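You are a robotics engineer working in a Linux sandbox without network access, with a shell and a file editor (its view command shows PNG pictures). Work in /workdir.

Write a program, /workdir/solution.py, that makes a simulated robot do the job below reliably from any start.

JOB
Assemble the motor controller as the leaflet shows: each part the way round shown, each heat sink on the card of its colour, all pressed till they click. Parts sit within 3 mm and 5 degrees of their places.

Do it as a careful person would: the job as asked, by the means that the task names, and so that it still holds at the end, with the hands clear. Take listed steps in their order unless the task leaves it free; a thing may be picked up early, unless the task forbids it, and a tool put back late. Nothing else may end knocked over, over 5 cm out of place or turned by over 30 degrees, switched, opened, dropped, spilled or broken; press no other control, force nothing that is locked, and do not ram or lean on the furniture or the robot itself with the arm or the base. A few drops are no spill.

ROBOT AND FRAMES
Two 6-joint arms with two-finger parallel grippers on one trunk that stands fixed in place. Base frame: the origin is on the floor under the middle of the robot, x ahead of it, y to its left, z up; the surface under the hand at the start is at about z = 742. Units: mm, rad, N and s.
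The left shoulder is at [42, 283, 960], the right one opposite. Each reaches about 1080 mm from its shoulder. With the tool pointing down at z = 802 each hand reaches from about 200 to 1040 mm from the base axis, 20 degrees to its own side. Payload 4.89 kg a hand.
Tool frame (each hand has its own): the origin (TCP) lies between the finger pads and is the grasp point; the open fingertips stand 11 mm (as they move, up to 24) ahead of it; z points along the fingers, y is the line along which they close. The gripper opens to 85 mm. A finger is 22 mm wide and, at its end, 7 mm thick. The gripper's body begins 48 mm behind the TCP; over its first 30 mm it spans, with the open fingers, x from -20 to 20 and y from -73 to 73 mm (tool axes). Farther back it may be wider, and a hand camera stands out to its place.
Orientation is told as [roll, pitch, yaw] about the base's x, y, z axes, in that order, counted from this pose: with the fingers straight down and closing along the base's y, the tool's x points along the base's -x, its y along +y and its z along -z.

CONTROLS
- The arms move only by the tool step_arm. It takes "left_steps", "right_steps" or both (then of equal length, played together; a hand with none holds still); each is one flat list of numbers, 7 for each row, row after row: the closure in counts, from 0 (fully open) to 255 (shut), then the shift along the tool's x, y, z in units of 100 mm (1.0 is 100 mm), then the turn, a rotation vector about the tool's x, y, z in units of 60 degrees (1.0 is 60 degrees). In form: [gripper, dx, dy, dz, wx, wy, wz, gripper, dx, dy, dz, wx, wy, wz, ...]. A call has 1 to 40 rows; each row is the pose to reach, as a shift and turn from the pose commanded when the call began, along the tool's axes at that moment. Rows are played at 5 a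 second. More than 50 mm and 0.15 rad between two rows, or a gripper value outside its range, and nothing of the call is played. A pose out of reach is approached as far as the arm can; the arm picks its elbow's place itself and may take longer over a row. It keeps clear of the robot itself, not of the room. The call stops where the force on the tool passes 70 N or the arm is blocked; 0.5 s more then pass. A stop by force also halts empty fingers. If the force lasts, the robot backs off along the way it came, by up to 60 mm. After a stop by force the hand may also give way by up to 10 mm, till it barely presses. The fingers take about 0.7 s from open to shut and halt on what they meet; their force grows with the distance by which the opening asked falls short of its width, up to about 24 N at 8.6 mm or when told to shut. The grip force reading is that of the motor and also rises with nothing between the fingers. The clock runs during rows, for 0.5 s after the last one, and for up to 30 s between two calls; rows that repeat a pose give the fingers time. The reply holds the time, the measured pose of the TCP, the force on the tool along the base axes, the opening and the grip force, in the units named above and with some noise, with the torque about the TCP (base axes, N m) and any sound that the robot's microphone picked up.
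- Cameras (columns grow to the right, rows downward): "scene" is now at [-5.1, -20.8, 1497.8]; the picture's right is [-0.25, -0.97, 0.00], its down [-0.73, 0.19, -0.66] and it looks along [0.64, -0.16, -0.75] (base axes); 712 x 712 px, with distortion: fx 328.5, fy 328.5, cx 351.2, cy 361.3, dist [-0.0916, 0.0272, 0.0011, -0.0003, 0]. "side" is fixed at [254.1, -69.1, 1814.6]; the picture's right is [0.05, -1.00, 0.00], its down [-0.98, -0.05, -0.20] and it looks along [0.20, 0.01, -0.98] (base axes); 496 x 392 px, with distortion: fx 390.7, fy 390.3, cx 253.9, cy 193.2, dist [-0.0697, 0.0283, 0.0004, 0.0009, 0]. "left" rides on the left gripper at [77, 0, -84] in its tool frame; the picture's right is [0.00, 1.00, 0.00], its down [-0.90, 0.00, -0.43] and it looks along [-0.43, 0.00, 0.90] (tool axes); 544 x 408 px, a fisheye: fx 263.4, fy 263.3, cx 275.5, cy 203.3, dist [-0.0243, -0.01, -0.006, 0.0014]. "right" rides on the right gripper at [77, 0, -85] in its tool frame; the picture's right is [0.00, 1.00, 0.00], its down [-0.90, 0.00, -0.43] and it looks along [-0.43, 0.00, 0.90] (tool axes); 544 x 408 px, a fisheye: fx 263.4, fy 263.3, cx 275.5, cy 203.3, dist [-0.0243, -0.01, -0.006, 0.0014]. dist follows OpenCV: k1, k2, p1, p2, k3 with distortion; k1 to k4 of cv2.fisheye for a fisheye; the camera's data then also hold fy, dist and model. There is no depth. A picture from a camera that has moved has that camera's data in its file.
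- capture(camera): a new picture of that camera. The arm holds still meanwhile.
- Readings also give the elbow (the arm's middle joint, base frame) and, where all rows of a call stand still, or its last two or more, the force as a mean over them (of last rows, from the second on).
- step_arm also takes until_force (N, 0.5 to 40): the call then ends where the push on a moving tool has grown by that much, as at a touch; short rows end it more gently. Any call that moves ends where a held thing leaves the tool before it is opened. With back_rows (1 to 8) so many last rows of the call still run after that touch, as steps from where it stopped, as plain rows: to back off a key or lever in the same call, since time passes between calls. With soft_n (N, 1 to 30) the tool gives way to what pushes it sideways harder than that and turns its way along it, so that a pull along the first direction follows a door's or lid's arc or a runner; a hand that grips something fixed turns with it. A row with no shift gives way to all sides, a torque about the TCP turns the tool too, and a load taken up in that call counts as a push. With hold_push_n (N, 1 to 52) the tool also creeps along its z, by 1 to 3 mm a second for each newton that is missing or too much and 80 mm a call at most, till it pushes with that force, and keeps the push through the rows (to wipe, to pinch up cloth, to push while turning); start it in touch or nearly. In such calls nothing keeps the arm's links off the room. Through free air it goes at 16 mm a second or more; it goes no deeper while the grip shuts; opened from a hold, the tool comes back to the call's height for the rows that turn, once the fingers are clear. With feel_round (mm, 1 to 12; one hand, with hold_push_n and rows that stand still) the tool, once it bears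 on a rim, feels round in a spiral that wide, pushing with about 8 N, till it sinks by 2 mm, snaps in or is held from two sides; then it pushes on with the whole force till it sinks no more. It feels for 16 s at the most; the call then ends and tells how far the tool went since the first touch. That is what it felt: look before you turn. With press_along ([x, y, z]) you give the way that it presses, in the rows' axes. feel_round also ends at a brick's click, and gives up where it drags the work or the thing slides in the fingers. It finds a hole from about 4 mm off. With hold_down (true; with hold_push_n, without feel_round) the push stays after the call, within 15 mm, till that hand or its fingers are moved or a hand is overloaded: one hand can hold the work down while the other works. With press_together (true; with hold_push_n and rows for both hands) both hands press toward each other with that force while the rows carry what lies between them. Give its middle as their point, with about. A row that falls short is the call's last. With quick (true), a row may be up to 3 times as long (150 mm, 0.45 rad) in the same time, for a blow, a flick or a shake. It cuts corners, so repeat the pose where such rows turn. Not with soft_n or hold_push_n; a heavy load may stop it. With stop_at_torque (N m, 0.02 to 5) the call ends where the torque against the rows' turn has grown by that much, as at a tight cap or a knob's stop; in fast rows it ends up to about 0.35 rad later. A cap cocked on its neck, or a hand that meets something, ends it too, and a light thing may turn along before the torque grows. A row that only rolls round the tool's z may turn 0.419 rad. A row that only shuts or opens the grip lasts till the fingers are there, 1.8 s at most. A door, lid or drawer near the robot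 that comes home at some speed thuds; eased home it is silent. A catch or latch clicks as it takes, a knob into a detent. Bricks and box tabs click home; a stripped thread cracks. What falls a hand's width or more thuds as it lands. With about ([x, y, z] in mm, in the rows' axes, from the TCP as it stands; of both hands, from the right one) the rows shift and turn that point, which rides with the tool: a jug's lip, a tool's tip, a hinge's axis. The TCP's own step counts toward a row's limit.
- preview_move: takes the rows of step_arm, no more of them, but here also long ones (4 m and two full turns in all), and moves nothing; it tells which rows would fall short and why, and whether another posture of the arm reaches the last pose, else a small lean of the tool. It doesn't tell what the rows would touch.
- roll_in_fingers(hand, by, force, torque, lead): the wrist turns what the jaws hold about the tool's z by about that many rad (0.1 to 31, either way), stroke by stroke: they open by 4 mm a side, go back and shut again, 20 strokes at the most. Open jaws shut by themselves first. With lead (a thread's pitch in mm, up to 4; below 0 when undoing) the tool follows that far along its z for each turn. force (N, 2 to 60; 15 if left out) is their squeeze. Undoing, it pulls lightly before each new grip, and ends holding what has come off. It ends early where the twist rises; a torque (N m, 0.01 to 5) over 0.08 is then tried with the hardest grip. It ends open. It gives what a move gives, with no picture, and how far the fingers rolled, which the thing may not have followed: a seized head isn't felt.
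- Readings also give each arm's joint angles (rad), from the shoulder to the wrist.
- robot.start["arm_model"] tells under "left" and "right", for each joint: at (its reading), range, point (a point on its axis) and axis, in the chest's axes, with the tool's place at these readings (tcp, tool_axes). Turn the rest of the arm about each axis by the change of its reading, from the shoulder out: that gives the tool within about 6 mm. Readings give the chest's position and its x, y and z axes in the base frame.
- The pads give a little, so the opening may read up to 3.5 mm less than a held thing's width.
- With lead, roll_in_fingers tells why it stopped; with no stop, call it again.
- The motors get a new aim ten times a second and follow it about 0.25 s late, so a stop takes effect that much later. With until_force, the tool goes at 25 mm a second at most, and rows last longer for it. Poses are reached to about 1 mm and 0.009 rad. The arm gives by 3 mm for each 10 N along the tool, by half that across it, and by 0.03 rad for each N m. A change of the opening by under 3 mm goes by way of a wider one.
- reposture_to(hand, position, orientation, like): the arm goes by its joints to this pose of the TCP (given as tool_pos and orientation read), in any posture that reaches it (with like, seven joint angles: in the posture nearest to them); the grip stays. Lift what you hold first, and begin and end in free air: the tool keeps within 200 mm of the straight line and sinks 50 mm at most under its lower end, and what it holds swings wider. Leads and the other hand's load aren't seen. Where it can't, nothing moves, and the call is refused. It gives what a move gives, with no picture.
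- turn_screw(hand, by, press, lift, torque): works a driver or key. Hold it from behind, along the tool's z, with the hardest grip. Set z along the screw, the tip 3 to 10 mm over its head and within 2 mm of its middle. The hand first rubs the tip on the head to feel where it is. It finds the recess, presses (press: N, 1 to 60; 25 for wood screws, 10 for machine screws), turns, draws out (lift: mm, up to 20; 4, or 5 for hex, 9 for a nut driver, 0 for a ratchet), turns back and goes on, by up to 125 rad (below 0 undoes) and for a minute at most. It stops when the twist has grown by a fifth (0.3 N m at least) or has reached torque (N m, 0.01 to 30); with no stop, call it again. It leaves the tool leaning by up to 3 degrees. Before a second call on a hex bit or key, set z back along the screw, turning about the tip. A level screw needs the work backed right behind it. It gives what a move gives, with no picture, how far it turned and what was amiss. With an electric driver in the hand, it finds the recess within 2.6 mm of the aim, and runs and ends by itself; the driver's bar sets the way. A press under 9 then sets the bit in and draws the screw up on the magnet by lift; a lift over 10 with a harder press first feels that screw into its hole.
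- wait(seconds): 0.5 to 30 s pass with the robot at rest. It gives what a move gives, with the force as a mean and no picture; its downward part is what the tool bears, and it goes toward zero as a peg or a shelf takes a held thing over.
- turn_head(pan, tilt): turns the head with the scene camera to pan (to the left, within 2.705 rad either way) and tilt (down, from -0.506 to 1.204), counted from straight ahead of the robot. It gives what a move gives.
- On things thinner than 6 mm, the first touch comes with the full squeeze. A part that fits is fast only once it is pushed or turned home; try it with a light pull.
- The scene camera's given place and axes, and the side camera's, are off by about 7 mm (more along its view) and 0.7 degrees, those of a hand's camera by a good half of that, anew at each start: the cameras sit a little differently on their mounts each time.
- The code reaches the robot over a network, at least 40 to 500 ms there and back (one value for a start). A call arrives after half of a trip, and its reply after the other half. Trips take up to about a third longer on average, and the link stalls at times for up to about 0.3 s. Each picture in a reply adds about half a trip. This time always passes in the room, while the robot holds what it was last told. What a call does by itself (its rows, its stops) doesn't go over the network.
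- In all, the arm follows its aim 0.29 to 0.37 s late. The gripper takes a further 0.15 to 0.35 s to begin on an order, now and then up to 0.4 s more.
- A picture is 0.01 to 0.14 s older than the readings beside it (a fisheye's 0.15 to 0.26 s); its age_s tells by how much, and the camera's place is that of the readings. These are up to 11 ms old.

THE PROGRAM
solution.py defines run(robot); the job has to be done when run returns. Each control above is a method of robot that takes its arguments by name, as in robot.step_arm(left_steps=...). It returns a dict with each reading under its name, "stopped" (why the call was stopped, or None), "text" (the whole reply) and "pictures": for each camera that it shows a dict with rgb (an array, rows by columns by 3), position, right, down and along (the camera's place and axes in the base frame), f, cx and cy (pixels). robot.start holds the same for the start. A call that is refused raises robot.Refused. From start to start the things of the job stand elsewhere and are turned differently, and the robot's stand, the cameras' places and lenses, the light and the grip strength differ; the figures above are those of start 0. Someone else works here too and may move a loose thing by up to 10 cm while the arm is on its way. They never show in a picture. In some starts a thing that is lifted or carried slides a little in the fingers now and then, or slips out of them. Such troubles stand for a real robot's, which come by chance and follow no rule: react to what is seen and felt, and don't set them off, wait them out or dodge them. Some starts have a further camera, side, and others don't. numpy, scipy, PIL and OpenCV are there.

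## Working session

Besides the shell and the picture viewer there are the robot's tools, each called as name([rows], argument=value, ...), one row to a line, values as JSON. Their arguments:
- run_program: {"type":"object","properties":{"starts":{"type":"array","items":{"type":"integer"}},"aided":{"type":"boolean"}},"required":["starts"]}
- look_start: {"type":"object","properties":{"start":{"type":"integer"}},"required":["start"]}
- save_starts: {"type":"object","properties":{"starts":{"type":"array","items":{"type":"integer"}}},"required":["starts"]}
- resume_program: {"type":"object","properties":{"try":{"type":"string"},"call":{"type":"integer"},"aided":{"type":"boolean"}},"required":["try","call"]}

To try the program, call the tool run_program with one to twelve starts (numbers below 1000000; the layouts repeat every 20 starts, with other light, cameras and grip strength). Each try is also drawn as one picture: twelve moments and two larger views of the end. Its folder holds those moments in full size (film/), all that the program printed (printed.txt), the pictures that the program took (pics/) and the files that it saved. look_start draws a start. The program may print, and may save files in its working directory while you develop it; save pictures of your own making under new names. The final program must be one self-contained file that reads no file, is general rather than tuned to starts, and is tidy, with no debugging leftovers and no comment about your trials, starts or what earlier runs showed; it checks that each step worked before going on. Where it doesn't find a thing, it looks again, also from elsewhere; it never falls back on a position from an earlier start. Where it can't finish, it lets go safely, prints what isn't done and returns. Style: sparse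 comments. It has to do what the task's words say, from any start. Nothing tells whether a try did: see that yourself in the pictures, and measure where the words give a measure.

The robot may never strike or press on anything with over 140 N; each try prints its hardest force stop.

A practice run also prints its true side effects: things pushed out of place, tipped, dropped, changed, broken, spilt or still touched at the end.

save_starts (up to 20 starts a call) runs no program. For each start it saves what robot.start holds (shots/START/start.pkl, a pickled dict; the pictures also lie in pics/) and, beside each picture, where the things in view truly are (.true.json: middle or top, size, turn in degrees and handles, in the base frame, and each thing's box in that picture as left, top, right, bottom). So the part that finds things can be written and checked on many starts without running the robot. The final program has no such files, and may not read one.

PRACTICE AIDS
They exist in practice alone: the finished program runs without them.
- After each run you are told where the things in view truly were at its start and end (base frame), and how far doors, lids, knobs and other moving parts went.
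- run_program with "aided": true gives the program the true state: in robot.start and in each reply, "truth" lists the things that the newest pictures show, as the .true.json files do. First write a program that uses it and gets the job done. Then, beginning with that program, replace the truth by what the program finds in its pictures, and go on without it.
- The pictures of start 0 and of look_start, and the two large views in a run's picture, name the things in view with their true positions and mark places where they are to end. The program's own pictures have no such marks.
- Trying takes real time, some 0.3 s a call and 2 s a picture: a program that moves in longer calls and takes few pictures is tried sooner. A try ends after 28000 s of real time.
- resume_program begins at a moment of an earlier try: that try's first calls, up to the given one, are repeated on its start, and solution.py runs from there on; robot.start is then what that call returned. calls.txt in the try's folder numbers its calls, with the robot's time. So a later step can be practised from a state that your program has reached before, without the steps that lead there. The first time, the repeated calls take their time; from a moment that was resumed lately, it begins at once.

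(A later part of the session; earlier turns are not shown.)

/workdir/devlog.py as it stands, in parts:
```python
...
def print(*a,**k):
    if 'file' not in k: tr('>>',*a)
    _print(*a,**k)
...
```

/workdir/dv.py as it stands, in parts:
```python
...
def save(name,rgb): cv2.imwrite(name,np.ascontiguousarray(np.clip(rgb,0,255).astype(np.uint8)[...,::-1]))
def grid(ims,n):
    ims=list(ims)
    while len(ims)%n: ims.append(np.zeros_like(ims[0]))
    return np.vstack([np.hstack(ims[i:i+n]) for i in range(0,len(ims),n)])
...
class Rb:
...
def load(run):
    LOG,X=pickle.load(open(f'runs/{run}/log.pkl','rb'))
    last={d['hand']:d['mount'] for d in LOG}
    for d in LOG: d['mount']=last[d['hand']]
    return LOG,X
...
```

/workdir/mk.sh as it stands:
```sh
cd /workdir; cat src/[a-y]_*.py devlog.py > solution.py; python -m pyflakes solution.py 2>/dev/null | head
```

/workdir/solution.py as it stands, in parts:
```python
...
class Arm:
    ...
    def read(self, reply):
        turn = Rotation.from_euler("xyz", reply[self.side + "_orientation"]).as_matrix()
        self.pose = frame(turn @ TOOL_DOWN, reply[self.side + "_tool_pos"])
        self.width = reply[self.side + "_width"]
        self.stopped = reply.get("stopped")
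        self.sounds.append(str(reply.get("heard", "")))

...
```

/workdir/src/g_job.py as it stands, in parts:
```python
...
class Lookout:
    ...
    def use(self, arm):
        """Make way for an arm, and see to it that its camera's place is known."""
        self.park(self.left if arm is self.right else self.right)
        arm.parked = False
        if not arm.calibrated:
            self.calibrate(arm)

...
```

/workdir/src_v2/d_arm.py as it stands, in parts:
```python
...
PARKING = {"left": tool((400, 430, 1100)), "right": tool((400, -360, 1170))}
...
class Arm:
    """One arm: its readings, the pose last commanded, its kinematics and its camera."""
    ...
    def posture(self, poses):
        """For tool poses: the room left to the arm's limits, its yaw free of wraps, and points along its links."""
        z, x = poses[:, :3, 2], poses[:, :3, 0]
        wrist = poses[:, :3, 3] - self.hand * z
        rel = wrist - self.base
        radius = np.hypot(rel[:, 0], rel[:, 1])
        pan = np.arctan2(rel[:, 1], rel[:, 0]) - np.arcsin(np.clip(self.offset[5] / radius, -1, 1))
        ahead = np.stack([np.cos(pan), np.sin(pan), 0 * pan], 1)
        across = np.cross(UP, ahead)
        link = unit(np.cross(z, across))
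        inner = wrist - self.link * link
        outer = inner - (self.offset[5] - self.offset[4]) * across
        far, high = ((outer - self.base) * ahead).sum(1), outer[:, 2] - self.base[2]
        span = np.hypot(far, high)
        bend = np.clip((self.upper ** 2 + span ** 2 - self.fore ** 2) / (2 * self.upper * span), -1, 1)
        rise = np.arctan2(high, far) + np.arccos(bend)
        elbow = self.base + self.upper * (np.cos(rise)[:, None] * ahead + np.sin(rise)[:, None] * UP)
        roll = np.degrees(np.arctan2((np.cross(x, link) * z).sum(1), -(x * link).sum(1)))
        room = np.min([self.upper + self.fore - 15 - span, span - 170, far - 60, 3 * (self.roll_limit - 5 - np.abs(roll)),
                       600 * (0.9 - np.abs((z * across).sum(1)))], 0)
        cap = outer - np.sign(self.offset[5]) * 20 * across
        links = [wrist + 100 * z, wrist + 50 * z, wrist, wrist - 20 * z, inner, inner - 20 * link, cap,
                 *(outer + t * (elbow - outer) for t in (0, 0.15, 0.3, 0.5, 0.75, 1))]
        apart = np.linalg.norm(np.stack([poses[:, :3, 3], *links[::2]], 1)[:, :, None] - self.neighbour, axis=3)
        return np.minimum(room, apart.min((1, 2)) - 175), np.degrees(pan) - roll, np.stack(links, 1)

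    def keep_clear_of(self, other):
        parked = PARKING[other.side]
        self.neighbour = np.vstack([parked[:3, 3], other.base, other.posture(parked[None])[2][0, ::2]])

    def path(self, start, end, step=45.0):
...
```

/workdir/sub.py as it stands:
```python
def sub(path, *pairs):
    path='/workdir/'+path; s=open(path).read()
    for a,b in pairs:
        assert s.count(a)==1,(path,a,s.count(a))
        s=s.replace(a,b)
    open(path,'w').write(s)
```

```bash
cd /workdir && cat > t30.py <<'EOF'
from dv import *
P=pickle.load(open('runs/021_start19/prev.pkl','rb'))
import re
np.set_printoptions(precision=0)
rows=[]
for side,T,L,t in P:
    why='ok' if 'every row' in t else 'body' if 'body' in t else 'other' if 'other arm' in t else 'joint'
    rows.append((side,T,L,why,t))
R=Rb(19); arms={s:Arm(R,s,[]) for s in ('right','left')}; arms['right'].keep_clear_of(arms['left']); arms['left'].keep_clear_of(arms['right'])
for side,T,L,why,t in rows:
    if why!='ok':
        r=arms[side].posture(T[None]); 
        print(side,why,'tcp',T[:3,3],'z',T[:3,2]*100,'wrist',L[2],'inner',L[4],'outer',L[7],'room %.0f'%r[0][0],re.findall(r'short: (row [\d, ]+)',t),re.findall(r'joint \d|short by \d+ mm and [\d.]+',t))
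EOF
python3 t30.py | cut -c1-230; cat probe4.py | head -60
```

```text
right joint tcp [ 360. -125.  841.] z [ 77.   6. -64.] wrist [ 174. -140.  995.] inner [ 120. -188.  925.] outer [ 204. -283.  925.] room 32 ['row 1, 2 '] ['joint 6']
right joint tcp [ 376. -403.  818.] z [  4.  24. -97.] wrist [ 365. -460. 1053.] inner [ 282. -406. 1063.] outer [ 212. -512. 1063.] room 36 ['row 1, 2 '] ['joint 6']
right joint tcp [ 376. -423.  820.] z [  3. -85. -53.] wrist [ 369. -217.  948.] inner [ 275. -237.  976.] outer [ 302. -361.  976.] room 26 ['row 1, 2 '] ['joint 6']
right body tcp [363. 102. 784.] z [ 48.  66. -57.] wrist [246. -59. 922.] inner [204. -99. 840.] outer [ 292. -191.  840.] room 177 ['row 2 '] []
right joint tcp [411. 176. 772.] z [ 85.  17. -49.] wrist [204. 134. 892.] inner [173.  75. 817.] outer [285.  15. 817.] room 62 ['row 1, 2 '] ['joint 6']
right body tcp [335. -73. 766.] z [ 81.  15. -57.] wrist [ 139. -108.  904.] inner [  96. -161.  830.] outer [ 195. -241.  830.] room 89 ['row 2 '] []
right joint tcp [ 393. -190.  782.] z [ 21. -76. -61.] wrist [342.  -6. 930.] inner [275. -63. 977.] outer [ 357. -160.  977.] room 81 ['row 1, 2 '] ['joint 6']
right joint tcp [465.  75. 774.] z [ 64.   7. -76.] wrist [309.  58. 959.] inner [253.  -5. 905.] outer [347. -90. 905.] room 72 ['row 1, 2 '] ['joint 6']
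right body tcp [342. 202. 802.] z [ 76.  39. -53.] wrist [159. 107. 930.] inner [133.  52. 851.] outer [248.  -2. 851.] room 155 ['row 2 '] []
right joint tcp [394. -25. 797.] z [ 16. -42. -90.] wrist [ 354.   76. 1014.] inner [ 286.    5. 1034.] outer [ 377.  -83. 1034.] room 51 ['row 1, 2 '] ['joint 6']
right other tcp [312.  67. 822.] z [ 51. -57. -65.] wrist [189. 205. 979.] inner [ 153.  122. 1023.] outer [ 269.   71. 1023.] room 77 ['row 2 '] []
right body tcp [ 499. -343.  792.] z [ 83.  28. -48.] wrist [ 297. -410.  908.] inner [ 242. -376.  832.] outer [ 175. -483.  832.] room 13 ['row 1, 2 '] []
right body tcp [350.  72. 802.] z [ 77.  39. -51.] wrist [164. -23. 924.] inner [133. -69. 841.] outer [ 238. -140.  841.] room 182 ['row 2 '] []
right other tcp [342.  84. 829.] z [ 62. -59. -51.] wrist [191. 227. 953.] inner [ 157.  148. 1003.] outer [ 274.   98. 1003.] room 56 ['row 2 '] []
right joint tcp [373.  57. 815.] z [ 34.  10. -94.] wrist [ 291.   32. 1042.] inner [ 227.  -38. 1011.] outer [ 321. -124. 1011.] room 56 ['row 1, 2 '] ['joint 6']
right joint tcp [306. 184. 799.] z [ 10. -24. -97.] wrist [ 282.  241. 1033.] inner [ 233.  155. 1049.] outer [ 343.   92. 1049.] room 58 ['row 1, 2 '] ['joint 6']
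right joint tcp [325.  80. 806.] z [   2.    0. -100.] wrist [ 321.   79. 1048.] inner [ 255.    4. 1046.] outer [ 350.  -80. 1046.] room 81 ['row 1, 2 '] ['joint 6']
right joint tcp [331. -23. 807.] z [ 49. -49. -72.] wrist [211.  95. 981.] inner [ 161.   12. 1004.] outer [ 271.  -53. 1004.] room 27 ['row 1, 2 '] ['joint 6']
right joint tcp [493. 207. 812.] z [ 53.  14. -84.] wrist [ 365.  173. 1014.] inner [309. 104. 967.] outer [408.  24. 967.] room 65 ['row 1, 2 '] ['joint 6']
right joint tcp [355.  17. 825.] z [   1.   -1. -100.] wrist [ 353.   20. 1067.] inner [ 278.  -46. 1067.] outer [ 363. -141. 1067.] room 7 ['row 1, 2 '] ['joint 6']
right joint tcp [291.  19. 833.] z [ 62. -53. -57.] wrist [140. 148. 971.] inner [ 107.   64. 1013.] outer [ 225.   17. 1013.] room 63 ['row 1, 2 '] ['joint 6']
right other tcp [292. 189. 778.] z [ 34. -52. -78.] wrist [209. 316. 967.] inner [ 175.  232. 1008.] outer [ 293.  185. 1008.] room 7 ['row 2 '] []
right body tcp [540. 198. 833.] z [ 78. -40. -49.] wrist [352. 294. 951.] inner [299. 211. 934.] outer [407. 143. 934.] room 18 ['row 1, 2 '] []
right joint tcp [ 403. -388.  837.] z [ 20.  42. -89.] wrist [ 354. -490. 1052.] inner [ 278. -426. 1064.] outer [ 197. -524. 1064.] room 18 ['row 1, 2 '] ['joint 6']
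right other tcp [421. 181. 825.] z [ 67. -53. -52.] wrist [259. 310. 950.] inner [218. 225. 985.] outer [333. 171. 985.] room 39 ['row 2 '] []
right joint tcp [ 503. -244.  843.] z [ 27.  86. -43.] wrist [ 438. -452.  947.] inner [ 351. -411.  975.] outer [ 296. -525.  975.] room 4 ['row 1, 2 '] ['joint 6']
right body tcp [ 461. -215.  781.] z [ 84.  12. -53.] wrist [ 258. -243.  910.] inner [ 205. -254.  825.] outer [ 230. -378.  825.] room 51 ['row 2 '] []
right joint tcp [280. 243. 786.] z [  0. -29. -96.] wrist [ 279.  312. 1018.] inner [ 235.  226. 1043.] outer [ 349.  169. 1043.] room 13 ['row 1, 2 '] ['joint 6']
right body tcp [494. 249. 772.] z [ 86. -23. -45.] wrist [285. 305. 880.] inner [242. 223. 841.] outer [355. 165. 841.] room 16 ['row 1, 2 '] []
right joint tcp [274.  22. 849.] z [ 10. -14. -98.] wrist [ 251.   57. 1087.] inner [ 190.  -23. 1093.] outer [ 292.  -99. 1093.] room 25 ['row 1, 2 '] ['joint 6']
right body tcp [298. -77. 818.] z [ 86.  27. -44.] wrist [  91. -144.  924.] inner [  61. -186.  839.] outer [ 165. -260.  839.] room 56 ['row 2 '] []
right body tcp [ 271. -423.  823.] z [ 11.  93. -36.] wrist [ 244. -647.  910.] inner [ 236. -610. 1003.] outer [ 112. -636. 1003.] room 56 ['row 1, 2 '] []
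right other tcp [342. 183. 766.] z [ 62. -35. -70.] wrist [191. 268. 935.] inner [155. 176. 948.] outer [272. 129. 948.] room 28 ['row 1, 2 '] []
right body tcp [ 512. -360.  777.] z [ 85.  -3. -52.] wrist [ 306. -351.  903.] inner [ 255. -337.  818.] outer [ 219. -459.  818.] room 47 ['row 2 '] []
right body tcp [406.  64. 804.] z [ 88.   9. -46.] wrist [192.  42. 916.] inner [158. -12. 840.] outer [265. -80. 840.] room 121 ['row 2 '] []
right other tcp [369. 174. 772.] z [ 84. -19. -51.] wrist [165. 219. 895.] inner [130. 129. 870.] outer [248.  83. 870.] room 29 ['row 1, 2 '] []
right other tcp [367. 105. 776.] z [ 49. -78. -38.] wrist [248. 295. 867.] inner [222. 241. 947.] outer [337. 187. 947.] room 67 ['row 2 '] []
right joint tcp [545. 199. 801.] z [ 74.  31. -60.] wrist [366. 124. 945.] inner [324.  76. 868.] outer [418.  -8. 868.] room 17 ['row 1, 2 '] ['joint 6']
right other tcp [305.  90. 784.] z [ 58. -63. -52.] wrist [164. 242. 909.] inner [136. 167. 969.] outer [255. 122. 969.] room 37 ['row 1, 2 '] []
right other tcp [272. 186. 836.] z [ 22.  -9. -97.] wrist [ 218.  209. 1071.] inner [ 174.  119. 1070.] outer [ 288.   63. 1070.] room 110 ['row 2 '] []
right body tcp [ 396. -358.  793.] z [ 56. -73. -39.] wrist [ 261. -181.  888.] inner [ 180. -218.  841.] outer [ 233. -334.  841.] room 3 ['row 1, 2 '] []
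right joint tcp [433. -84. 813.] z [ 53.  12. -84.] wrist [ 306. -112. 1017.] inner [ 233. -157.  965.] outer [ 299. -265.  965.] room 19 ['row 1, 2 '] ['joint 6']
right joint tcp [479. 172. 834.] z [ 20. -35. -91.] wrist [ 431.  257. 1055.] inner [ 369.  180. 1071.] outer [ 468.  101. 1071.] room 6 ['row 1, 2 '] ['joint 6']
right body tcp [ 297. -230.  781.] z [ 82. -32. -48.] wrist [ 100. -153.  898.] inner [  45. -222.  851.] outer [ 145. -301.  851.] room 12 ['row 1, 2 '] []
right other tcp [346. 170. 794.] z [ 59. -13. -80.] wrist [204. 201. 988.] inner [162. 111. 971.] outer [277.  57. 971.] room 89 ['row 2 '] []
right joint tcp [285. 133. 776.] z [ 25. -58. -77.] wrist [224. 275. 963.] inner [ 188.  195. 1011.] outer [ 304.  143. 1011.] room 44 ['row 1, 2 '] ['joint 6']
right joint tcp [476. 142. 804.] z [ 34. -38. -86.] wrist [ 394.  234. 1012.] inner [ 334.  156. 1023.] outer [ 434.   78. 1023.] room 8 ['row 1, 2 '] ['joint 6']
right body tcp [292. 207. 798.] z [ 70.  57. -43.] wrist [122.  69. 901.] inner [104.  25. 813.] outer [221. -24. 813.] room 163 ['row 2 '] []
right body tcp [398.  40. 843.] z [ 92.  17. -35.] wrist [175.  -1. 928.] inner [149. -41. 841.] outer [ 255. -111.  841.] room 134 ['row 2 '] []
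right joint tcp [532. 211. 798.] z [ 41.  26. -87.] wrist [ 433.  147. 1009.] inner [371.  84. 961.] outer [462.  -5. 961.] room 2 ['row 1, 2 '] ['joint 6']
right joint tcp [387. 172. 812.] z [ 49.  14. -86.] wrist [ 268.  139. 1020.] inner [217.  63. 979.] outer [323.  -7. 979.] room 81 ['row 1, 2 '] ['joint 6']
left body tcp [280. 206. 804.] z [ 68.  33. -65.] wrist [114. 126. 961.] inner [ 55. 204. 939.] outer [157. 280. 939.] room 1 ['row 2 '] []
left other tcp [ 446. -248.  773.] z [ 34.  36. -87.] wrist [ 365. -335.  984.] inner [ 313. -251.  999.] outer [ 421. -185.  999.] room 16 ['row 1, 2 '] []
left body tcp [523.  13. 767.] z [ 39.  82. -41.] wrist [ 429. -186.  866.] inner [ 377. -130.  930.] outer [472. -45. 930.] room 34 ['row 2 '] []
left joint tcp [422.  39. 809.] z [  5.  29. -96.] wrist [ 410.  -30. 1041.] inner [ 333.   31. 1055.] outer [ 412.  131. 1055.] room 60 ['row 1, 2 '] ['joint 6']
left other tcp [ 280. -446.  803.] z [  5. -19. -98.] wrist [ 268. -400. 1040.] inner [ 229. -310. 1021.] outer [ 345. -259. 1021.] room 13 ['row 1 '] []
left other tcp [ 412. -381.  826.] z [ 73. -23. -64.] wrist [ 235. -325.  981.] inner [ 203. -253.  919.] outer [ 320. -203.  919.] room 25 ['row 2 '] []
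left other tcp [ 512. -327.  815.] z [ 65.  23. -73.] wrist [ 356. -381.  992.] inner [ 307. -295.  975.] outer [ 418. -233.  975.] room 10 ['row 1, 2 '] []
left joint tcp [375.  95. 817.] z [ 56.  63. -53.] wrist [239. -57. 946.] inner [183.  20. 978.] outer [286.  94. 978.] room 37 ['row 1, 2 '] ['joint 6']
left joint tcp [449. 182. 790.] z [ 26.  86. -43.] wrist [386. -28. 894.] inner [327.  22. 957.] outer [408. 119. 957.] room 41 ['row 1, 2 '] ['joint 6']
left joint tcp [ 339. -233.  812.] z [ 29. -10. -95.] wrist [ 268. -209. 1042.] inner [ 219. -125. 1019.] outer [ 329.  -62. 1019.] room 63 ['row 1, 2 '] ['joint 6']
left joint tcp [326. 101. 815.] z [  3.  16. -99.] wrist [ 319.   62. 1054.] inner [ 239.  121. 1062.] outer [ 315.  223. 1062.] room 49 ['row 1, 2 '] ['joint 6']
left joint tcp [300.  25. 825.] z [ 24.  68. -69.] wrist [ 242. -139.  992.] inner [ 199.  -68. 1048.] outer [ 307.   -2. 1048.] room 120 ['row 1, 2 '] ['joint 6']
left other tcp [ 385. -195.  796.] z [  9.  64. -76.] wrist [ 363. -350.  980.] inner [ 321. -279. 1036.] outer [ 430. -214. 1036.] room 1 ['row 1, 2 '] []
left joint tcp [415. 158. 825.] z [ 88. -32. -35.] wrist [202. 234. 910.] inner [168. 245. 816.] outer [207. 366. 816.] room 42 ['row 2 '] ['joint 4']
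left body tcp [323.  -4. 797.] z [ 61. -62. -49.] wrist [175. 145. 917.] inner [137. 178. 830.] outer [220. 274. 830.] room 82 ['row 2 '] []
left other tcp [ 491. -250.  778.] z [ 67.  54. -50.] wrist [ 328. -381.  900.] inner [ 284. -297.  932.] outer [ 397. -239.  932.] room 32 ['row 1, 2 '] []
left other tcp [ 312. -372.  847.] z [ 43. -19. -88.] wrist [ 207. -326. 1060.] inner [ 173. -238. 1025.] outer [ 291. -192. 1025.] room 26 ['row 2 '] []
left joint tcp [358. -20. 840.] z [ 67. -17. -72.] wrist [ 195.   20. 1015.] inner [147.  84. 955.] outer [248. 161. 955.] room 61 ['row 1, 2 '] ['joint 6']
left other tcp [ 494. -266.  803.] z [ 69.  53. -49.] wrist [ 327. -394.  922.] inner [ 283. -310.  953.] outer [ 396. -252.  953.] room 27 ['row 1, 2 '] []
left joint tcp [321. -50. 788.] z [  8.  18. -98.] wrist [ 302.  -94. 1025.] inner [ 240.  -17. 1034.] outer [ 338.   63. 1034.] room 54 ['row 1, 2 '] ['joint 6']
left other tcp [ 473. -470.  774.] z [ 25. -30. -92.] wrist [ 412. -397.  996.] inner [ 363. -319.  957.] outer [ 471. -252.  957.] room 3 ['row 1, 2 '] []
left other tcp [ 340. -140.  794.] z [ 64.  32. -70.] wrist [ 184. -218.  962.] inner [ 146. -126.  969.] outer [262. -77. 969.] room 62 ['row 2 '] []
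left body tcp [456. 214. 775.] z [ 57. -61. -55.] wrist [318. 362. 908.] inner [238. 337. 853.] outer [199. 457. 853.] room 10 ['row 1, 2 '] []
left other tcp [ 346. -392.  791.] z [ 24. -12. -96.] wrist [ 287. -364. 1024.] inner [ 245. -276. 1002.] outer [ 360. -221. 1002.] room 10 ['row 1, 2 '] []
left joint tcp [ 429. -122.  812.] z [ 19.  -9. -98.] wrist [ 383. -101. 1049.] inner [ 314.  -31. 1029.] outer [ 405.   57. 1029.] room 33 ['row 1, 2 '] ['joint 6']
left other tcp [ 416. -473.  832.] z [ 70. -33. -64.] wrist [ 248. -394.  986.] inner [ 220. -324.  920.] outer [ 337. -276.  920.] room 15 ['row 2 '] []

import pickle
def run(robot):
    job=Job(robot); rng=np.random.default_rng(0); out=[]
    job.left.move(PARKING['left'])
    for arm,other,n in ((job.right,job.left,260),(job.left,job.right,120)):
        if arm is job.left: other.move(PARKING['right'])
        arm.move(tool((520,-50,930)))
        while n:
            pitch=rng.uniform(0,70); az=rng.uniform(90,270)
            T=shift(rng.uniform(270,560),rng.uniform(-480,250),rng.uniform(765,850))@spin('z',az)@spin('y',pitch)@spin('z',rng.choice([0,90,180,270]))@frame(TOOL_DOWN)
            r,_,L=arm.posture(T[None])
            if r[0]<0 or L[0,:,2].min()<742+52 or L[0,:8,0].min()>370: continue
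            n-=1; rows=[]
            for P in (raised(T,140),T):
                s=inv(arm.aim)@P; rows+=[100,*map(float,s[:3,3]/100),*map(float,rotvec(s)/np.radians(60))]
            try: t=robot.preview_move(**{arm.side+'_steps':rows})['text']
            except robot.Refused as e: t='REF '+str(e)
            out.append((arm.side,T,L[0],t))
    pickle.dump(out,open('prev.pkl','wb'))
```

```bash
cd /workdir && cat >> t30.py <<'EOF'
import matplotlib; matplotlib.use('Agg'); import matplotlib.pyplot as plt
fig,ax=plt.subplots(2,2,figsize=(13,10)); col=dict(ok='0.7',body='r',other='b',joint='0.7')
for side,T,L,why,t in rows:
    s=1 if side=='right' else -1
    only2='short: row 2' in t or why=='ok'
    m='o' if only2 else 'x'
    ax[0,0].plot(L[4,0],L[4,2],m,c=col[why]); ax[0,1].plot(L[4,0],s*L[4,1],m,c=col[why]); ax[1,0].plot(L[2,0],s*L[2,1],m,c=col[why]); ax[1,1].plot(L[2,0],L[2,2],m,c=col[why])
for a,t in zip(ax.flat,('inner x-z','inner x-y','wrist x-y','wrist x-z')): a.set_title(t); a.grid()
plt.tight_layout(); plt.savefig('o1.png',dpi=75)
EOF
python3 t30.py >/dev/null
```

```text
Traceback (most recent call last):
  File "/workdir/t30.py", line 14, in <module>
    import matplotlib; matplotlib.use('Agg'); import matplotlib.pyplot as plt
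    ^^^^^^^^^^^^^^^^^
ModuleNotFoundError: No module named 'matplotlib'
```

View /workdir/o1.png

```text
The path /workdir/o1.png does not exist. Please provide a valid path.
```

```bash
cd /workdir && cat > t30.py <<'EOF'
from dv import *
P=pickle.load(open('runs/021_start19/prev.pkl','rb'))
rows=[(side,T,L,'ok' if 'every row' in t else 'body' if 'body' in t else 'other' if 'other arm' in t else 'ok',t) for side,T,L,t in P]
col=dict(ok=(160,160,160),body=(255,0,0),other=(0,0,255))
ims=[]
for idx,ax,(lo,hi) in ((4,2,(760,1160)),(4,1,(-650,450)),(2,1,(-650,450)),(2,2,(760,1160))):
    im=np.full((450,500,3),255,np.uint8)
    f=lambda x,v:(int(x*1.0),int(449-(v-lo)/(hi-lo)*449))
    for x in range(0,500,100): cv2.line(im,(x,0),(x,449),(220,220,220)); cv2.putText(im,str(x),(x,445),0,.4,(0,0,0))
    for v in range(int(np.ceil(lo/100))*100,hi,100): cv2.line(im,f(0,v),f(500,v),(220,220,220)); cv2.putText(im,str(v),f(0,v),0,.4,(0,0,0))
    for side,T,L,why,t in rows:
        s=1 if side=='right' or ax==2 else -1
        cv2.circle(im,f(L[idx,0],s*L[idx,ax]),4,col[why],-1 if 'short: row 2' in t or why=='ok' else 1)
    cv2.putText(im,('inner' if idx==4 else 'wrist')+' x-'+'xyz'[ax],(200,15),0,.5,(0,0,0)); ims.append(im)
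save('o1.png',grid(ims,2))
EOF
python3 t30.py
```

```text
(no output)
```

View /workdir/o1.png

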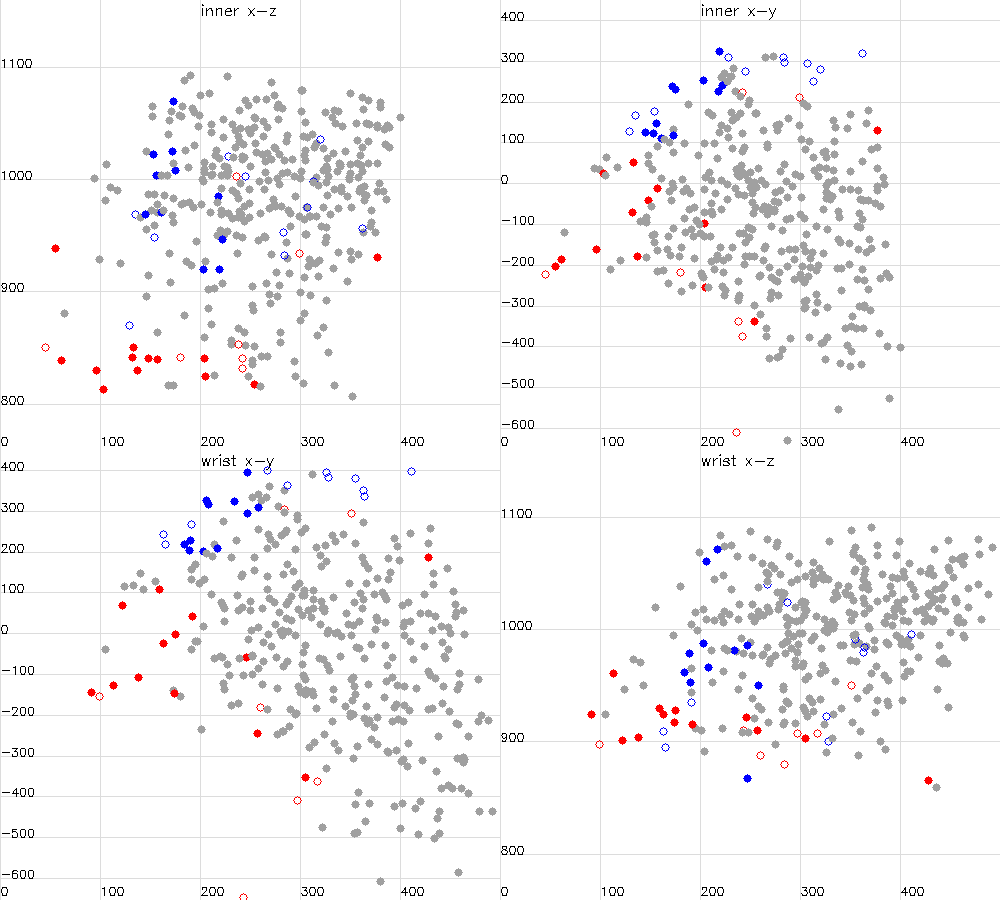

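```bash
cd /workdir && cat > e2.py <<'EOF'
from sub import sub
sub('src/d_arm.py',
('''        room = np.min([self.upper + self.fore - 15 - span, span - 170, far - 60, 3 * (self.roll_limit - 5 - np.abs(roll)),
                       600 * (0.9 - np.abs((z * across).sum(1)))], 0)
''','''        off_trunk = np.maximum(inner[:, 0] - self.base[0] - 205, inner[:, 2] - self.base[2] + 95)
        room = np.min([self.upper + self.fore - 15 - span, span - 170, far - 60, off_trunk,
                       3 * (self.roll_limit - 5 - np.abs(roll)), 600 * (0.9 - np.abs((z * across).sum(1)))], 0)
'''),
('''        parked = PARKING[other.side]
        self.neighbour = np.vstack([parked[:3, 3], other.base, other.posture(parked[None])[2][0, ::2]])
''','''        parked, shoulder = PARKING[other.side], other.base * (1, 0.76, 1) + (60, 0, 0)
        self.neighbour = np.vstack([parked[:3, 3], shoulder, other.posture(parked[None])[2][0, ::2]])
'''))
EOF
python3 e2.py && cat > t31.py <<'EOF'
from dv import *
import collections
P=pickle.load(open('runs/021_start19/prev.pkl','rb'))
R=Rb(19); arms={s:Arm(R,s,[]) for s in ('right','left')}; arms['right'].keep_clear_of(arms['left']); arms['left'].keep_clear_of(arms['right'])
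c=collections.Counter()
for side,T,L,t in P:
    why='ok' if 'every row' in t else 'body' if 'body' in t else 'other' if 'other arm' in t else 'ok'
    r=arms[side].posture(T[None])[0][0]
    c[why,'row 2 ' in t.split('(')[0] and 'row 1' not in t.split('(')[0],r>0]+=1
print(c)
for s in arms: print(arms[s].posture(PARKING[s][None])[0])
EOF
python3 t31.py
```

```text
Counter({('ok', False, np.True_): 307, ('ok', False, np.False_): 30, ('body', True, np.False_): 11, ('other', True, np.False_): 11, ('other', False, np.False_): 7, ('body', False, np.False_): 5, ('other', False, np.True_): 4, ('body', False, np.True_): 2, ('body', True, np.True_): 2, ('ok', True, np.False_): 1})
[158.2]
[152.77]
```

```bash
cd /workdir && sh mk.sh && python3 -c "import ast;ast.parse(open('solution.py').read())"
```

```text
(no output)
```

run_program(starts=[17,22,10,35,41,43], aided=true)

```text
start 17: the program ran to its end; ended at 1218 s after 514 calls; force stops 0; side effects: none; picture: runs/022_start17/film.png
truly, at the start (base frame, mm): red driver card middle [785.0, -183.0, 750.0], turned -84.0 degrees; red heat sink middle [470.0, 138.0, 750.0], turned -170.0 degrees; purple driver card middle [369.0, -109.0, 750.0], turned -129.0 degrees; purple heat sink middle [752.0, 42.0, 750.0], turned -2.0 degrees; blue driver card middle [579.0, 148.0, 750.0], turned -105.0 degrees; blue heat sink middle [680.0, 134.0, 750.0], turned -94.0 degrees; green terminal block middle [652.0, -378.0, 752.0], turned 67.0 degrees; green terminal block middle [729.0, 0.0, 752.0], turned -84.0 degrees; green terminal block middle [672.0, -289.0, 752.0], turned -160.0 degrees; orange terminal block middle [854.0, -392.0, 752.0], turned -117.0 degrees; black relay middle [704.0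, -330.0, 756.0], turned 48.0 degrees; black relay middle [708.0, -138.0, 756.0], turned 115.0 degrees; black relay middle [440.0, -206.0, 756.0], turned 145.0 degrees; red blade fuse middle [569.0, -325.0, 744.0], turned 122.0 degrees; yellow blade fuse middle [771.0, -24.0, 744.0], turned 14.0 degrees; processor module middle [441.0, -42.0, 749.0], turned -70.0 degrees
truly, at the end (base frame, mm): red driver card middle [627.0, -60.0, 772.0], turned -90.0 degrees; red heat sink middle [627.0, -60.0, 784.0], turned -90.0 degrees; purple driver card middle [627.0, -108.0, 772.0], turned -90.0 degrees; purple heat sink middle [627.0, -108.0, 784.0], turned -90.0 degrees; blue driver card middle [627.0, -156.0, 772.0], turned -90.0 degrees; blue heat sink middle [627.0, -156.0, 784.0], turned -90.0 degrees; green terminal block middle [673.0, -60.0, 775.0], turned 90.0 degrees; green terminal block middle [673.0, -156.0, 775.0], turned -90.0 degrees; green terminal block middle [673.0, -108.0, 775.0], turned -90.0 degrees; orange terminal block middle [673.0, -226.0, 775.0], turned -89.0 degrees; black relay middle [563.0, -204.0, 779.0], turned -90.0 degrees; black relay middle [599.0, -204.0, 779.0], turned -90.0 degrees; black relay middle [635.0, -204.0, 779.0], turned -90.0 degrees; red blade fuse middle [635.0, -248.0, 776.0], turned 90.0 degrees; yellow blade fuse middle [603.0, -248.0, 776.0], turned 90.0 degrees; processor module middle [565.0, -61.0, 773.0], turned -90.0 degrees

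start 22: the program ran to its end; ended at 1058 s after 469 calls; force stops 0; side effects: none; picture: runs/022_start22/film.png
truly, at the start (base frame, mm): red driver card middle [535.0, -128.0, 750.0], turned -165.0 degrees; red heat sink middle [454.0, 64.0, 750.0], turned -61.0 degrees; purple driver card middle [755.0, 201.0, 750.0], turned 129.0 degrees; purple heat sink middle [635.0, 49.0, 750.0], turned -99.0 degrees; blue driver card middle [682.0, 112.0, 750.0], turned 61.0 degrees; blue heat sink middle [684.0, 29.0, 750.0], turned -145.0 degrees; green terminal block middle [509.0, -62.0, 752.0], turned -130.0 degrees; green terminal block middle [434.0, -194.0, 752.0], turned 0.0 degrees; green terminal block middle [735.0, -396.0, 752.0], turned -98.0 degrees; orange terminal block middle [561.0, -452.0, 752.0], turned 160.0 degrees; black relay middle [401.0, -365.0, 756.0], turned -1.0 degrees; black relay middle [796.0, -234.0, 756.0], turned -17.0 degrees; black relay middle [898.0, -398.0, 756.0], turned -49.0 degrees; red blade fuse middle [885.0, -473.0, 744.0], turned -54.0 degrees; yellow blade fuse middle [662.0, -285.0, 746.0], turned -4.0 degrees; processor module middle [560.0, 188.0, 749.0], turned 164.0 degrees
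truly, at the end (base frame, mm): red driver card middle [677.0, -60.0, 773.0], turned -90.0 degrees; red heat sink middle [677.0, -60.0, 784.0], turned -90.0 degrees; purple driver card middle [677.0, -108.0, 772.0], turned -90.0 degrees; purple heat sink middle [677.0, -108.0, 784.0], turned -90.0 degrees; blue driver card middle [677.0, -156.0, 772.0], turned -90.0 degrees; blue heat sink middle [677.0, -156.0, 784.0], turned -90.0 degrees; green terminal block middle [723.0, -108.0, 775.0], turned -90.0 degrees; green terminal block middle [723.0, -60.0, 775.0], turned -90.0 degrees; green terminal block middle [723.0, -156.0, 775.0], turned -90.0 degrees; orange terminal block middle [723.0, -226.0, 775.0], turned 90.0 degrees; black relay middle [613.0, -204.0, 779.0], turned -90.0 degrees; black relay middle [685.0, -204.0, 779.0], turned -90.0 degrees; black relay middle [649.0, -204.0, 779.0], turned -90.0 degrees; red blade fuse middle [685.0, -248.0, 775.0], turned 90.0 degrees; yellow blade fuse middle [653.0, -248.0, 775.0], turned 90.0 degrees; processor module middle [615.0, -61.0, 773.0], turned -90.0 degrees
TROUBLE the fingers missed the red fuse
TROUBLE the fingers missed the red fuse

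start 10: the program ran to its end; ended at 1045 s after 434 calls; force stops 0; side effects: none; picture: runs/022_start10/film.png
truly, at the start (base frame, mm): red driver card middle [714.0, -179.0, 750.0], turned 19.0 degrees; red heat sink middle [558.0, 76.0, 750.0], turned -57.0 degrees; purple driver card middle [486.0, 108.0, 750.0], turned -78.0 degrees; purple heat sink middle [729.0, 99.0, 750.0], turned -80.0 degrees; blue driver card middle [729.0, 19.0, 750.0], turned -104.0 degrees; blue heat sink middle [620.0, 46.0, 750.0], turned -166.0 degrees; green terminal block middle [500.0, -326.0, 752.0], turned -111.0 degrees; green terminal block middle [453.0, -225.0, 752.0], turned -109.0 degrees; green terminal block middle [775.0, -451.0, 752.0], turned -123.0 degrees; orange terminal block middle [382.0, -70.0, 752.0], turned 177.0 degrees; black relay middle [645.0, -328.0, 756.0], turned -146.0 degrees; black relay middle [569.0, -349.0, 756.0], turned -6.0 degrees; black relay middle [399.0, -258.0, 756.0], turned -118.0 degrees; red blade fuse middle [716.0, -59.0, 744.0], turned 121.0 degrees; yellow blade fuse middle [764.0, -400.0, 744.0], turned -71.0 degrees; processor module middle [662.0, 162.0, 749.0], turned -21.0 degrees
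truly, at the end (base frame, mm): red driver card middle [577.0, -60.0, 772.0], turned -90.0 degrees; red heat sink middle [577.0, -60.0, 784.0], turned -90.0 degrees; purple driver card middle [577.0, -108.0, 772.0], turned -90.0 degrees; purple heat sink middle [577.0, -108.0, 784.0], turned -90.0 degrees; blue driver card middle [577.0, -156.0, 772.0], turned -90.0 degrees; blue heat sink middle [577.0, -156.0, 784.0], turned -89.0 degrees; green terminal block middle [623.0, -108.0, 775.0], turned -90.0 degrees; green terminal block middle [623.0, -156.0, 775.0], turned -90.0 degrees; green terminal block middle [623.0, -60.0, 775.0], turned -90.0 degrees; orange terminal block middle [623.0, -226.0, 775.0], turned 90.0 degrees; black relay middle [512.0, -204.0, 779.0], turned -90.0 degrees; black relay middle [549.0, -204.0, 779.0], turned -90.0 degrees; black relay middle [586.0, -204.0, 779.0], turned -90.0 degrees; red blade fuse middle [585.0, -247.0, 776.0], turned 90.0 degrees; yellow blade fuse middle [553.0, -247.0, 776.0], turned 90.0 degrees; processor module middle [515.0, -61.0, 774.0], turned -90.0 degrees

start 35: the program ran to its end; ended at 1751 s after 415 calls; force stops 2, the hardest at 102 N; side effects: none; picture: runs/022_start35/film.png
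truly, at the start (base frame, mm): red driver card middle [803.0, 137.0, 750.0], turned 112.0 degrees; red heat sink middle [446.0, -142.0, 750.0], turned 5.0 degrees; purple driver card middle [679.0, 5.0, 750.0], turned 145.0 degrees; purple heat sink middle [575.0, -4.0, 750.0], turned 67.0 degrees; blue driver card middle [547.0, 79.0, 750.0], turned -152.0 degrees; blue heat sink middle [734.0, 82.0, 750.0], turned 63.0 degrees; green terminal block middle [614.0, -381.0, 752.0], turned 57.0 degrees; green terminal block middle [652.0, -447.0, 752.0], turned -6.0 degrees; green terminal block middle [537.0, -162.0, 752.0], turned 40.0 degrees; orange terminal block middle [713.0, -447.0, 752.0], turned -95.0 degrees; black relay middle [571.0, -111.0, 756.0], turned -163.0 degrees; black relay middle [833.0, -180.0, 756.0], turned 4.0 degrees; black relay middle [639.0, -545.0, 756.0], turned 25.0 degrees; red blade fuse middle [710.0, -332.0, 748.0], turned -2.0 degrees; yellow blade fuse middle [802.0, -513.0, 744.0], turned -143.0 degrees; processor module middle [898.0, 66.0, 749.0], turned -134.0 degrees
truly, at the end (base frame, mm): red driver card middle [803.0, 137.0, 750.0], turned 112.0 degrees; red heat sink middle [446.0, -142.0, 750.0], turned 5.0 degrees; purple driver card middle [679.0, 5.0, 750.0], turned 145.0 degrees; purple heat sink middle [575.0, -4.0, 750.0], turned 67.0 degrees; blue driver card middle [547.0, 79.0, 750.0], turned -152.0 degrees; blue heat sink middle [734.0, 82.0, 750.0], turned 63.0 degrees; green terminal block middle [614.0, -381.0, 752.0], turned 57.0 degrees; green terminal block middle [652.0, -447.0, 752.0], turned -6.0 degrees; green terminal block middle [537.0, -162.0, 752.0], turned 40.0 degrees; orange terminal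 block middle [713.0, -447.0, 752.0], turned -95.0 degrees; black relay middle [571.0, -111.0, 756.0], turned -163.0 degrees; black relay middle [833.0, -180.0, 756.0], turned 4.0 degrees; black relay middle [639.0, -545.0, 756.0], turned 25.0 degrees; red blade fuse middle [710.0, -332.0, 748.0], turned -2.0 degrees; yellow blade fuse middle [802.0, -513.0, 744.0], turned -143.0 degrees; processor module middle [898.0, 66.0, 749.0], turned -134.0 degrees
TROUBLE the green terminal is not where it was seen
TROUBLE the green terminal is not where it was seen
TROUBLE the green terminal is not where it was seen
TROUBLE the green terminal is not where it was seen
TROUBLE the green terminal is not where it was seen
TROUBLE stopped on the way: stopped in row 10 (right hand): the arm was blocked; the commanded pose is now t
TROUBLE no clear way
TROUBLE the green terminal is not where it was seen
TROUBLE the green terminal is not where it was seen
TROUBLE the green terminal is not where it was seen
TROUBLE no clear way
TROUBLE no clear way
TROUBLE no clear way
TROUBLE stopped on the way: stopped in row 17 (right hand): the arm was blocked (forearm on something outsid
TROUBLE the green terminal is not where it was seen
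TROUBLE stopped on the way: stopped in row 18 (right hand): the arm was blocked (hand on something outside);
TROUBLE the arm falls short
TROUBLE stopped on the way: stopped in row 2 (right hand): the force on the tool passed its limit at 102 N (
TROUBLE stopped on the way: stopped in row 3 (right hand): the force on the tool passed its limit at 80 N (t
TROUBLE the green terminal is not where it was seen
TROUBLE the green terminal is not where it was seen
TROUBLE no green terminal is in sight
TROUBLE no green terminal is in sight
TROUBLE no green terminal is in sight
Stopped: no green terminal is in sight. Not fitted: green terminal, green terminal, green terminal, orange terminal, red card, purple card, blue card, red heat sink, purple heat sink, blue heat sink, relay, relay, relay, red fuse, yellow fuse, display, processor, knob, knob.

start 41: the program ran to its end; ended at 1267 s after 515 calls; force stops 0; side effects: none; picture: runs/022_start41/film.png
truly, at the start (base frame, mm): red driver card middle [420.0, 2.0, 750.0], turned -81.0 degrees; red heat sink middle [669.0, 91.0, 750.0], turned 78.0 degrees; purple driver card middle [532.0, 53.0, 750.0], turned 104.0 degrees; purple heat sink middle [700.0, -47.0, 750.0], turned 58.0 degrees; blue driver card middle [436.0, -110.0, 750.0], turned -51.0 degrees; blue heat sink middle [494.0, -235.0, 750.0], turned -54.0 degrees; green terminal block middle [794.0, -305.0, 752.0], turned 117.0 degrees; green terminal block middle [447.0, -267.0, 752.0], turned -153.0 degrees; green terminal block middle [484.0, -468.0, 752.0], turned -53.0 degrees; orange terminal block middle [440.0, -339.0, 752.0], turned 168.0 degrees; black relay middle [602.0, -419.0, 756.0], turned 40.0 degrees; black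 relay middle [767.0, -366.0, 756.0], turned 6.0 degrees; black relay middle [411.0, -474.0, 756.0], turned 157.0 degrees; red blade fuse middle [819.0, -388.0, 744.0], turned -104.0 degrees; yellow blade fuse middle [505.0, -304.0, 744.0], turned 28.0 degrees; processor module middle [902.0, 29.0, 749.0], turned 47.0 degrees
truly, at the end (base frame, mm): red driver card middle [627.0, -160.0, 772.0], turned -90.0 degrees; red heat sink middle [627.0, -160.0, 784.0], turned 90.0 degrees; purple driver card middle [627.0, -208.0, 772.0], turned -90.0 degrees; purple heat sink middle [627.0, -208.0, 784.0], turned 90.0 degrees; blue driver card middle [627.0, -256.0, 772.0], turned -90.0 degrees; blue heat sink middle [627.0, -256.0, 784.0], turned -90.0 degrees; green terminal block middle [673.0, -160.0, 775.0], turned 90.0 degrees; green terminal block middle [673.0, -208.0, 775.0], turned -90.0 degrees; green terminal block middle [673.0, -256.0, 775.0], turned -90.0 degrees; orange terminal block middle [673.0, -326.0, 775.0], turned 90.0 degrees; black relay middle [599.0, -304.0, 779.0], turned -90.0 degrees; black relay middle [635.0, -304.0, 779.0], turned -90.0 degrees; black relay middle [563.0, -304.0, 779.0], turned -90.0 degrees; red blade fuse middle [635.0, -348.0, 776.0], turned 90.0 degrees; yellow blade fuse middle [603.0, -348.0, 776.0], turned 90.0 degrees; processor module middle [565.0, -161.0, 773.0], turned -90.0 degrees
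TROUBLE the yellow fuse is not where it was seen
TROUBLE the yellow fuse is not where it was seen
TROUBLE the yellow fuse is not where it was seen

start 43: the program ran to its end; ended at 1005 s after 478 calls; force stops 0; side effects: none; picture: runs/022_start43/film.png
truly, at the start (base frame, mm): red driver card middle [741.0, 130.0, 750.0], turned -65.0 degrees; red heat sink middle [521.0, 75.0, 750.0], turned -85.0 degrees; purple driver card middle [431.0, -90.0, 750.0], turned 116.0 degrees; purple heat sink middle [417.0, -30.0, 750.0], turned -150.0 degrees; blue driver card middle [356.0, 95.0, 750.0], turned -78.0 degrees; blue heat sink middle [651.0, 93.0, 750.0], turned -39.0 degrees; green terminal block middle [627.0, -381.0, 752.0], turned 179.0 degrees; green terminal block middle [838.0, -426.0, 752.0], turned -157.0 degrees; green terminal block middle [381.0, -203.0, 752.0], turned 62.0 degrees; orange terminal block middle [650.0, -338.0, 752.0], turned -165.0 degrees; black relay middle [280.0, -278.0, 756.0], turned 115.0 degrees; black relay middle [421.0, -300.0, 756.0], turned 40.0 degrees; black relay middle [362.0, -115.0, 756.0], turned -67.0 degrees; red blade fuse middle [750.0, -268.0, 744.0], turned 3.0 degrees; yellow blade fuse middle [657.0, 47.0, 744.0], turned -57.0 degrees; processor module middle [604.0, 153.0, 749.0], turned -95.0 degrees
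truly, at the end (base frame, mm): red driver card middle [577.0, -60.0, 772.0], turned -90.0 degrees; red heat sink middle [577.0, -60.0, 784.0], turned -90.0 degrees; purple driver card middle [577.0, -108.0, 772.0], turned -90.0 degrees; purple heat sink middle [577.0, -108.0, 784.0], turned -90.0 degrees; blue driver card middle [577.0, -156.0, 772.0], turned -90.0 degrees; blue heat sink middle [577.0, -156.0, 784.0], turned -90.0 degrees; green terminal block middle [623.0, -108.0, 775.0], turned 90.0 degrees; green terminal block middle [623.0, -156.0, 775.0], turned 90.0 degrees; green terminal block middle [623.0, -60.0, 775.0], turned 90.0 degrees; orange terminal block middle [623.0, -226.0, 775.0], turned -90.0 degrees; black relay middle [549.0, -204.0, 779.0], turned -90.0 degrees; black relay middle [513.0, -204.0, 779.0], turned -90.0 degrees; black relay middle [585.0, -204.0, 779.0], turned -90.0 degrees; red blade fuse middle [585.0, -247.0, 775.0], turned 90.0 degrees; yellow blade fuse middle [553.0, -248.0, 776.0], turned 90.0 degrees; processor module middle [515.0, -61.0, 773.0], turned -90.0 degrees
TROUBLE stopped on the way: stopped in row 2 (right hand): the held thing left the tool; the commanded pose 
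TROUBLE the fingers missed the orange terminal
```

```bash
cd /workdir; head -50 runs/022_start35/trace.txt | cut -c1-400
```

```text
   9 #4 pic 0 calibrate right  ['stopped', 'text', 'taken', 'truth', 'pictures']
  14 #6 pic 1 calibrate right  
  17 #8 pic 2 calibrate right  
  20 #10 pic 3 calibrate right  
  23 #12 pic 4 calibrate right  
  26 #14 pic 5 calibrate right  
  26 #14 cal 6 [ 665.1 -200.2  764.1   -0.     0.   -90. ] [-1.3 -5.  -0.1  0.1  0.2  0.2] q 0.83
  37 #16 pic 6 search right  
  50 #18 pic 7 search right  
  60 #20 pic 8 search right  
  70 #22 pic 9 search right  
  76 #24 pic 10 search right  
  92 #26 pic 11 search right  
 105 #29 pic 12 search right  
 109 #31 pic 13 search right  
 115 #33 pic 14 search right  
 122 #35 pic 15 search right  
 125 #37 pic 16 search right  
 130 #39 pic 17 search right  
 134 #41 pic 18 search right  
 138 #43 pic 19 search right  
 149 #46 pic 20 calibrate left  
 153 #48 pic 21 calibrate left  
 156 #50 pic 22 calibrate left  
 159 #52 pic 23 calibrate left  
 164 #54 pic 24 calibrate left  
 164 #54 cal 5 [ 665.  -200.3  763.8   -0.1   -0.   -90. ] [-3.8  0.7  3.4 -0.2  0.  -0.2] q 0.81
 186 #56 pic 25 search left  
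 197 #58 pic 26 search left  
 203 #60 pic 27 search left  
 208 #62 pic 28 search left  
 213 #64 pic 29 search left  
 230 #67 pic 30 search left  
 233 #69 pic 31 search left  
 233 #69 loose [('blue heat sink', 1060, -314, 0.69), ('blue card', 903, -345, 0.6), ('processor', 1168, -165, 0.61), ('processor', 1047, 186, 0.51), ('red heat sink', 447, -142, 0.94), ('blue card', 547, 78, 0.85), ('relay', 571, -110, 1.0), ('display', 499, -14, 0.9), ('purple heat sink', 574, -4, 0.94), ('green terminal', 537, -161, 0.9), ('relay', 833, -180, 1.0), ('purple card', 677, 3, 0.88)
 233 #69 ===== green terminal (-90, 58, 1) cpu 94 307
 233 #69 plan [ 651.5 -446.9  753.1] fit 0.93 e 0.50 d 395 up 1.00 yaw 165 right direct sc 1.71 w 22 lean 0/0 tip [ 0.   0.  11.5]
 244 #72 pic 32 approach right  
 244 #72 plan [ 613.1 -380.2  753.1] fit 0.91 e 0.50 d 339 up 1.00 yaw 55 right direct sc 1.93 w 22 lean 0/0 tip [ 0.   0.  11.5]
 249 #74 pic 33 approach right  
 249 #74 >> TROUBLE the green terminal is not where it was seen
 249 #74 plan [ 537.1 -162.   753.1] fit 0.90 e 0.50 d 274 up 1.00 yaw 35 right direct sc 1.94 w 22 lean 0/0 tip [ 0.   0.  11.5]
 253 #76 pic 34 approach right  
 253 #76 >> TROUBLE the green terminal is not where it was seen
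 257 #78 pic 35 search right  
 268 #81 pic 36 search right  
 282 #84 pic 37 search right  
 295 #87 pic 38 search right  
 301 #89 pic 39 search right  
 314 #91 pic 40 search right  
```

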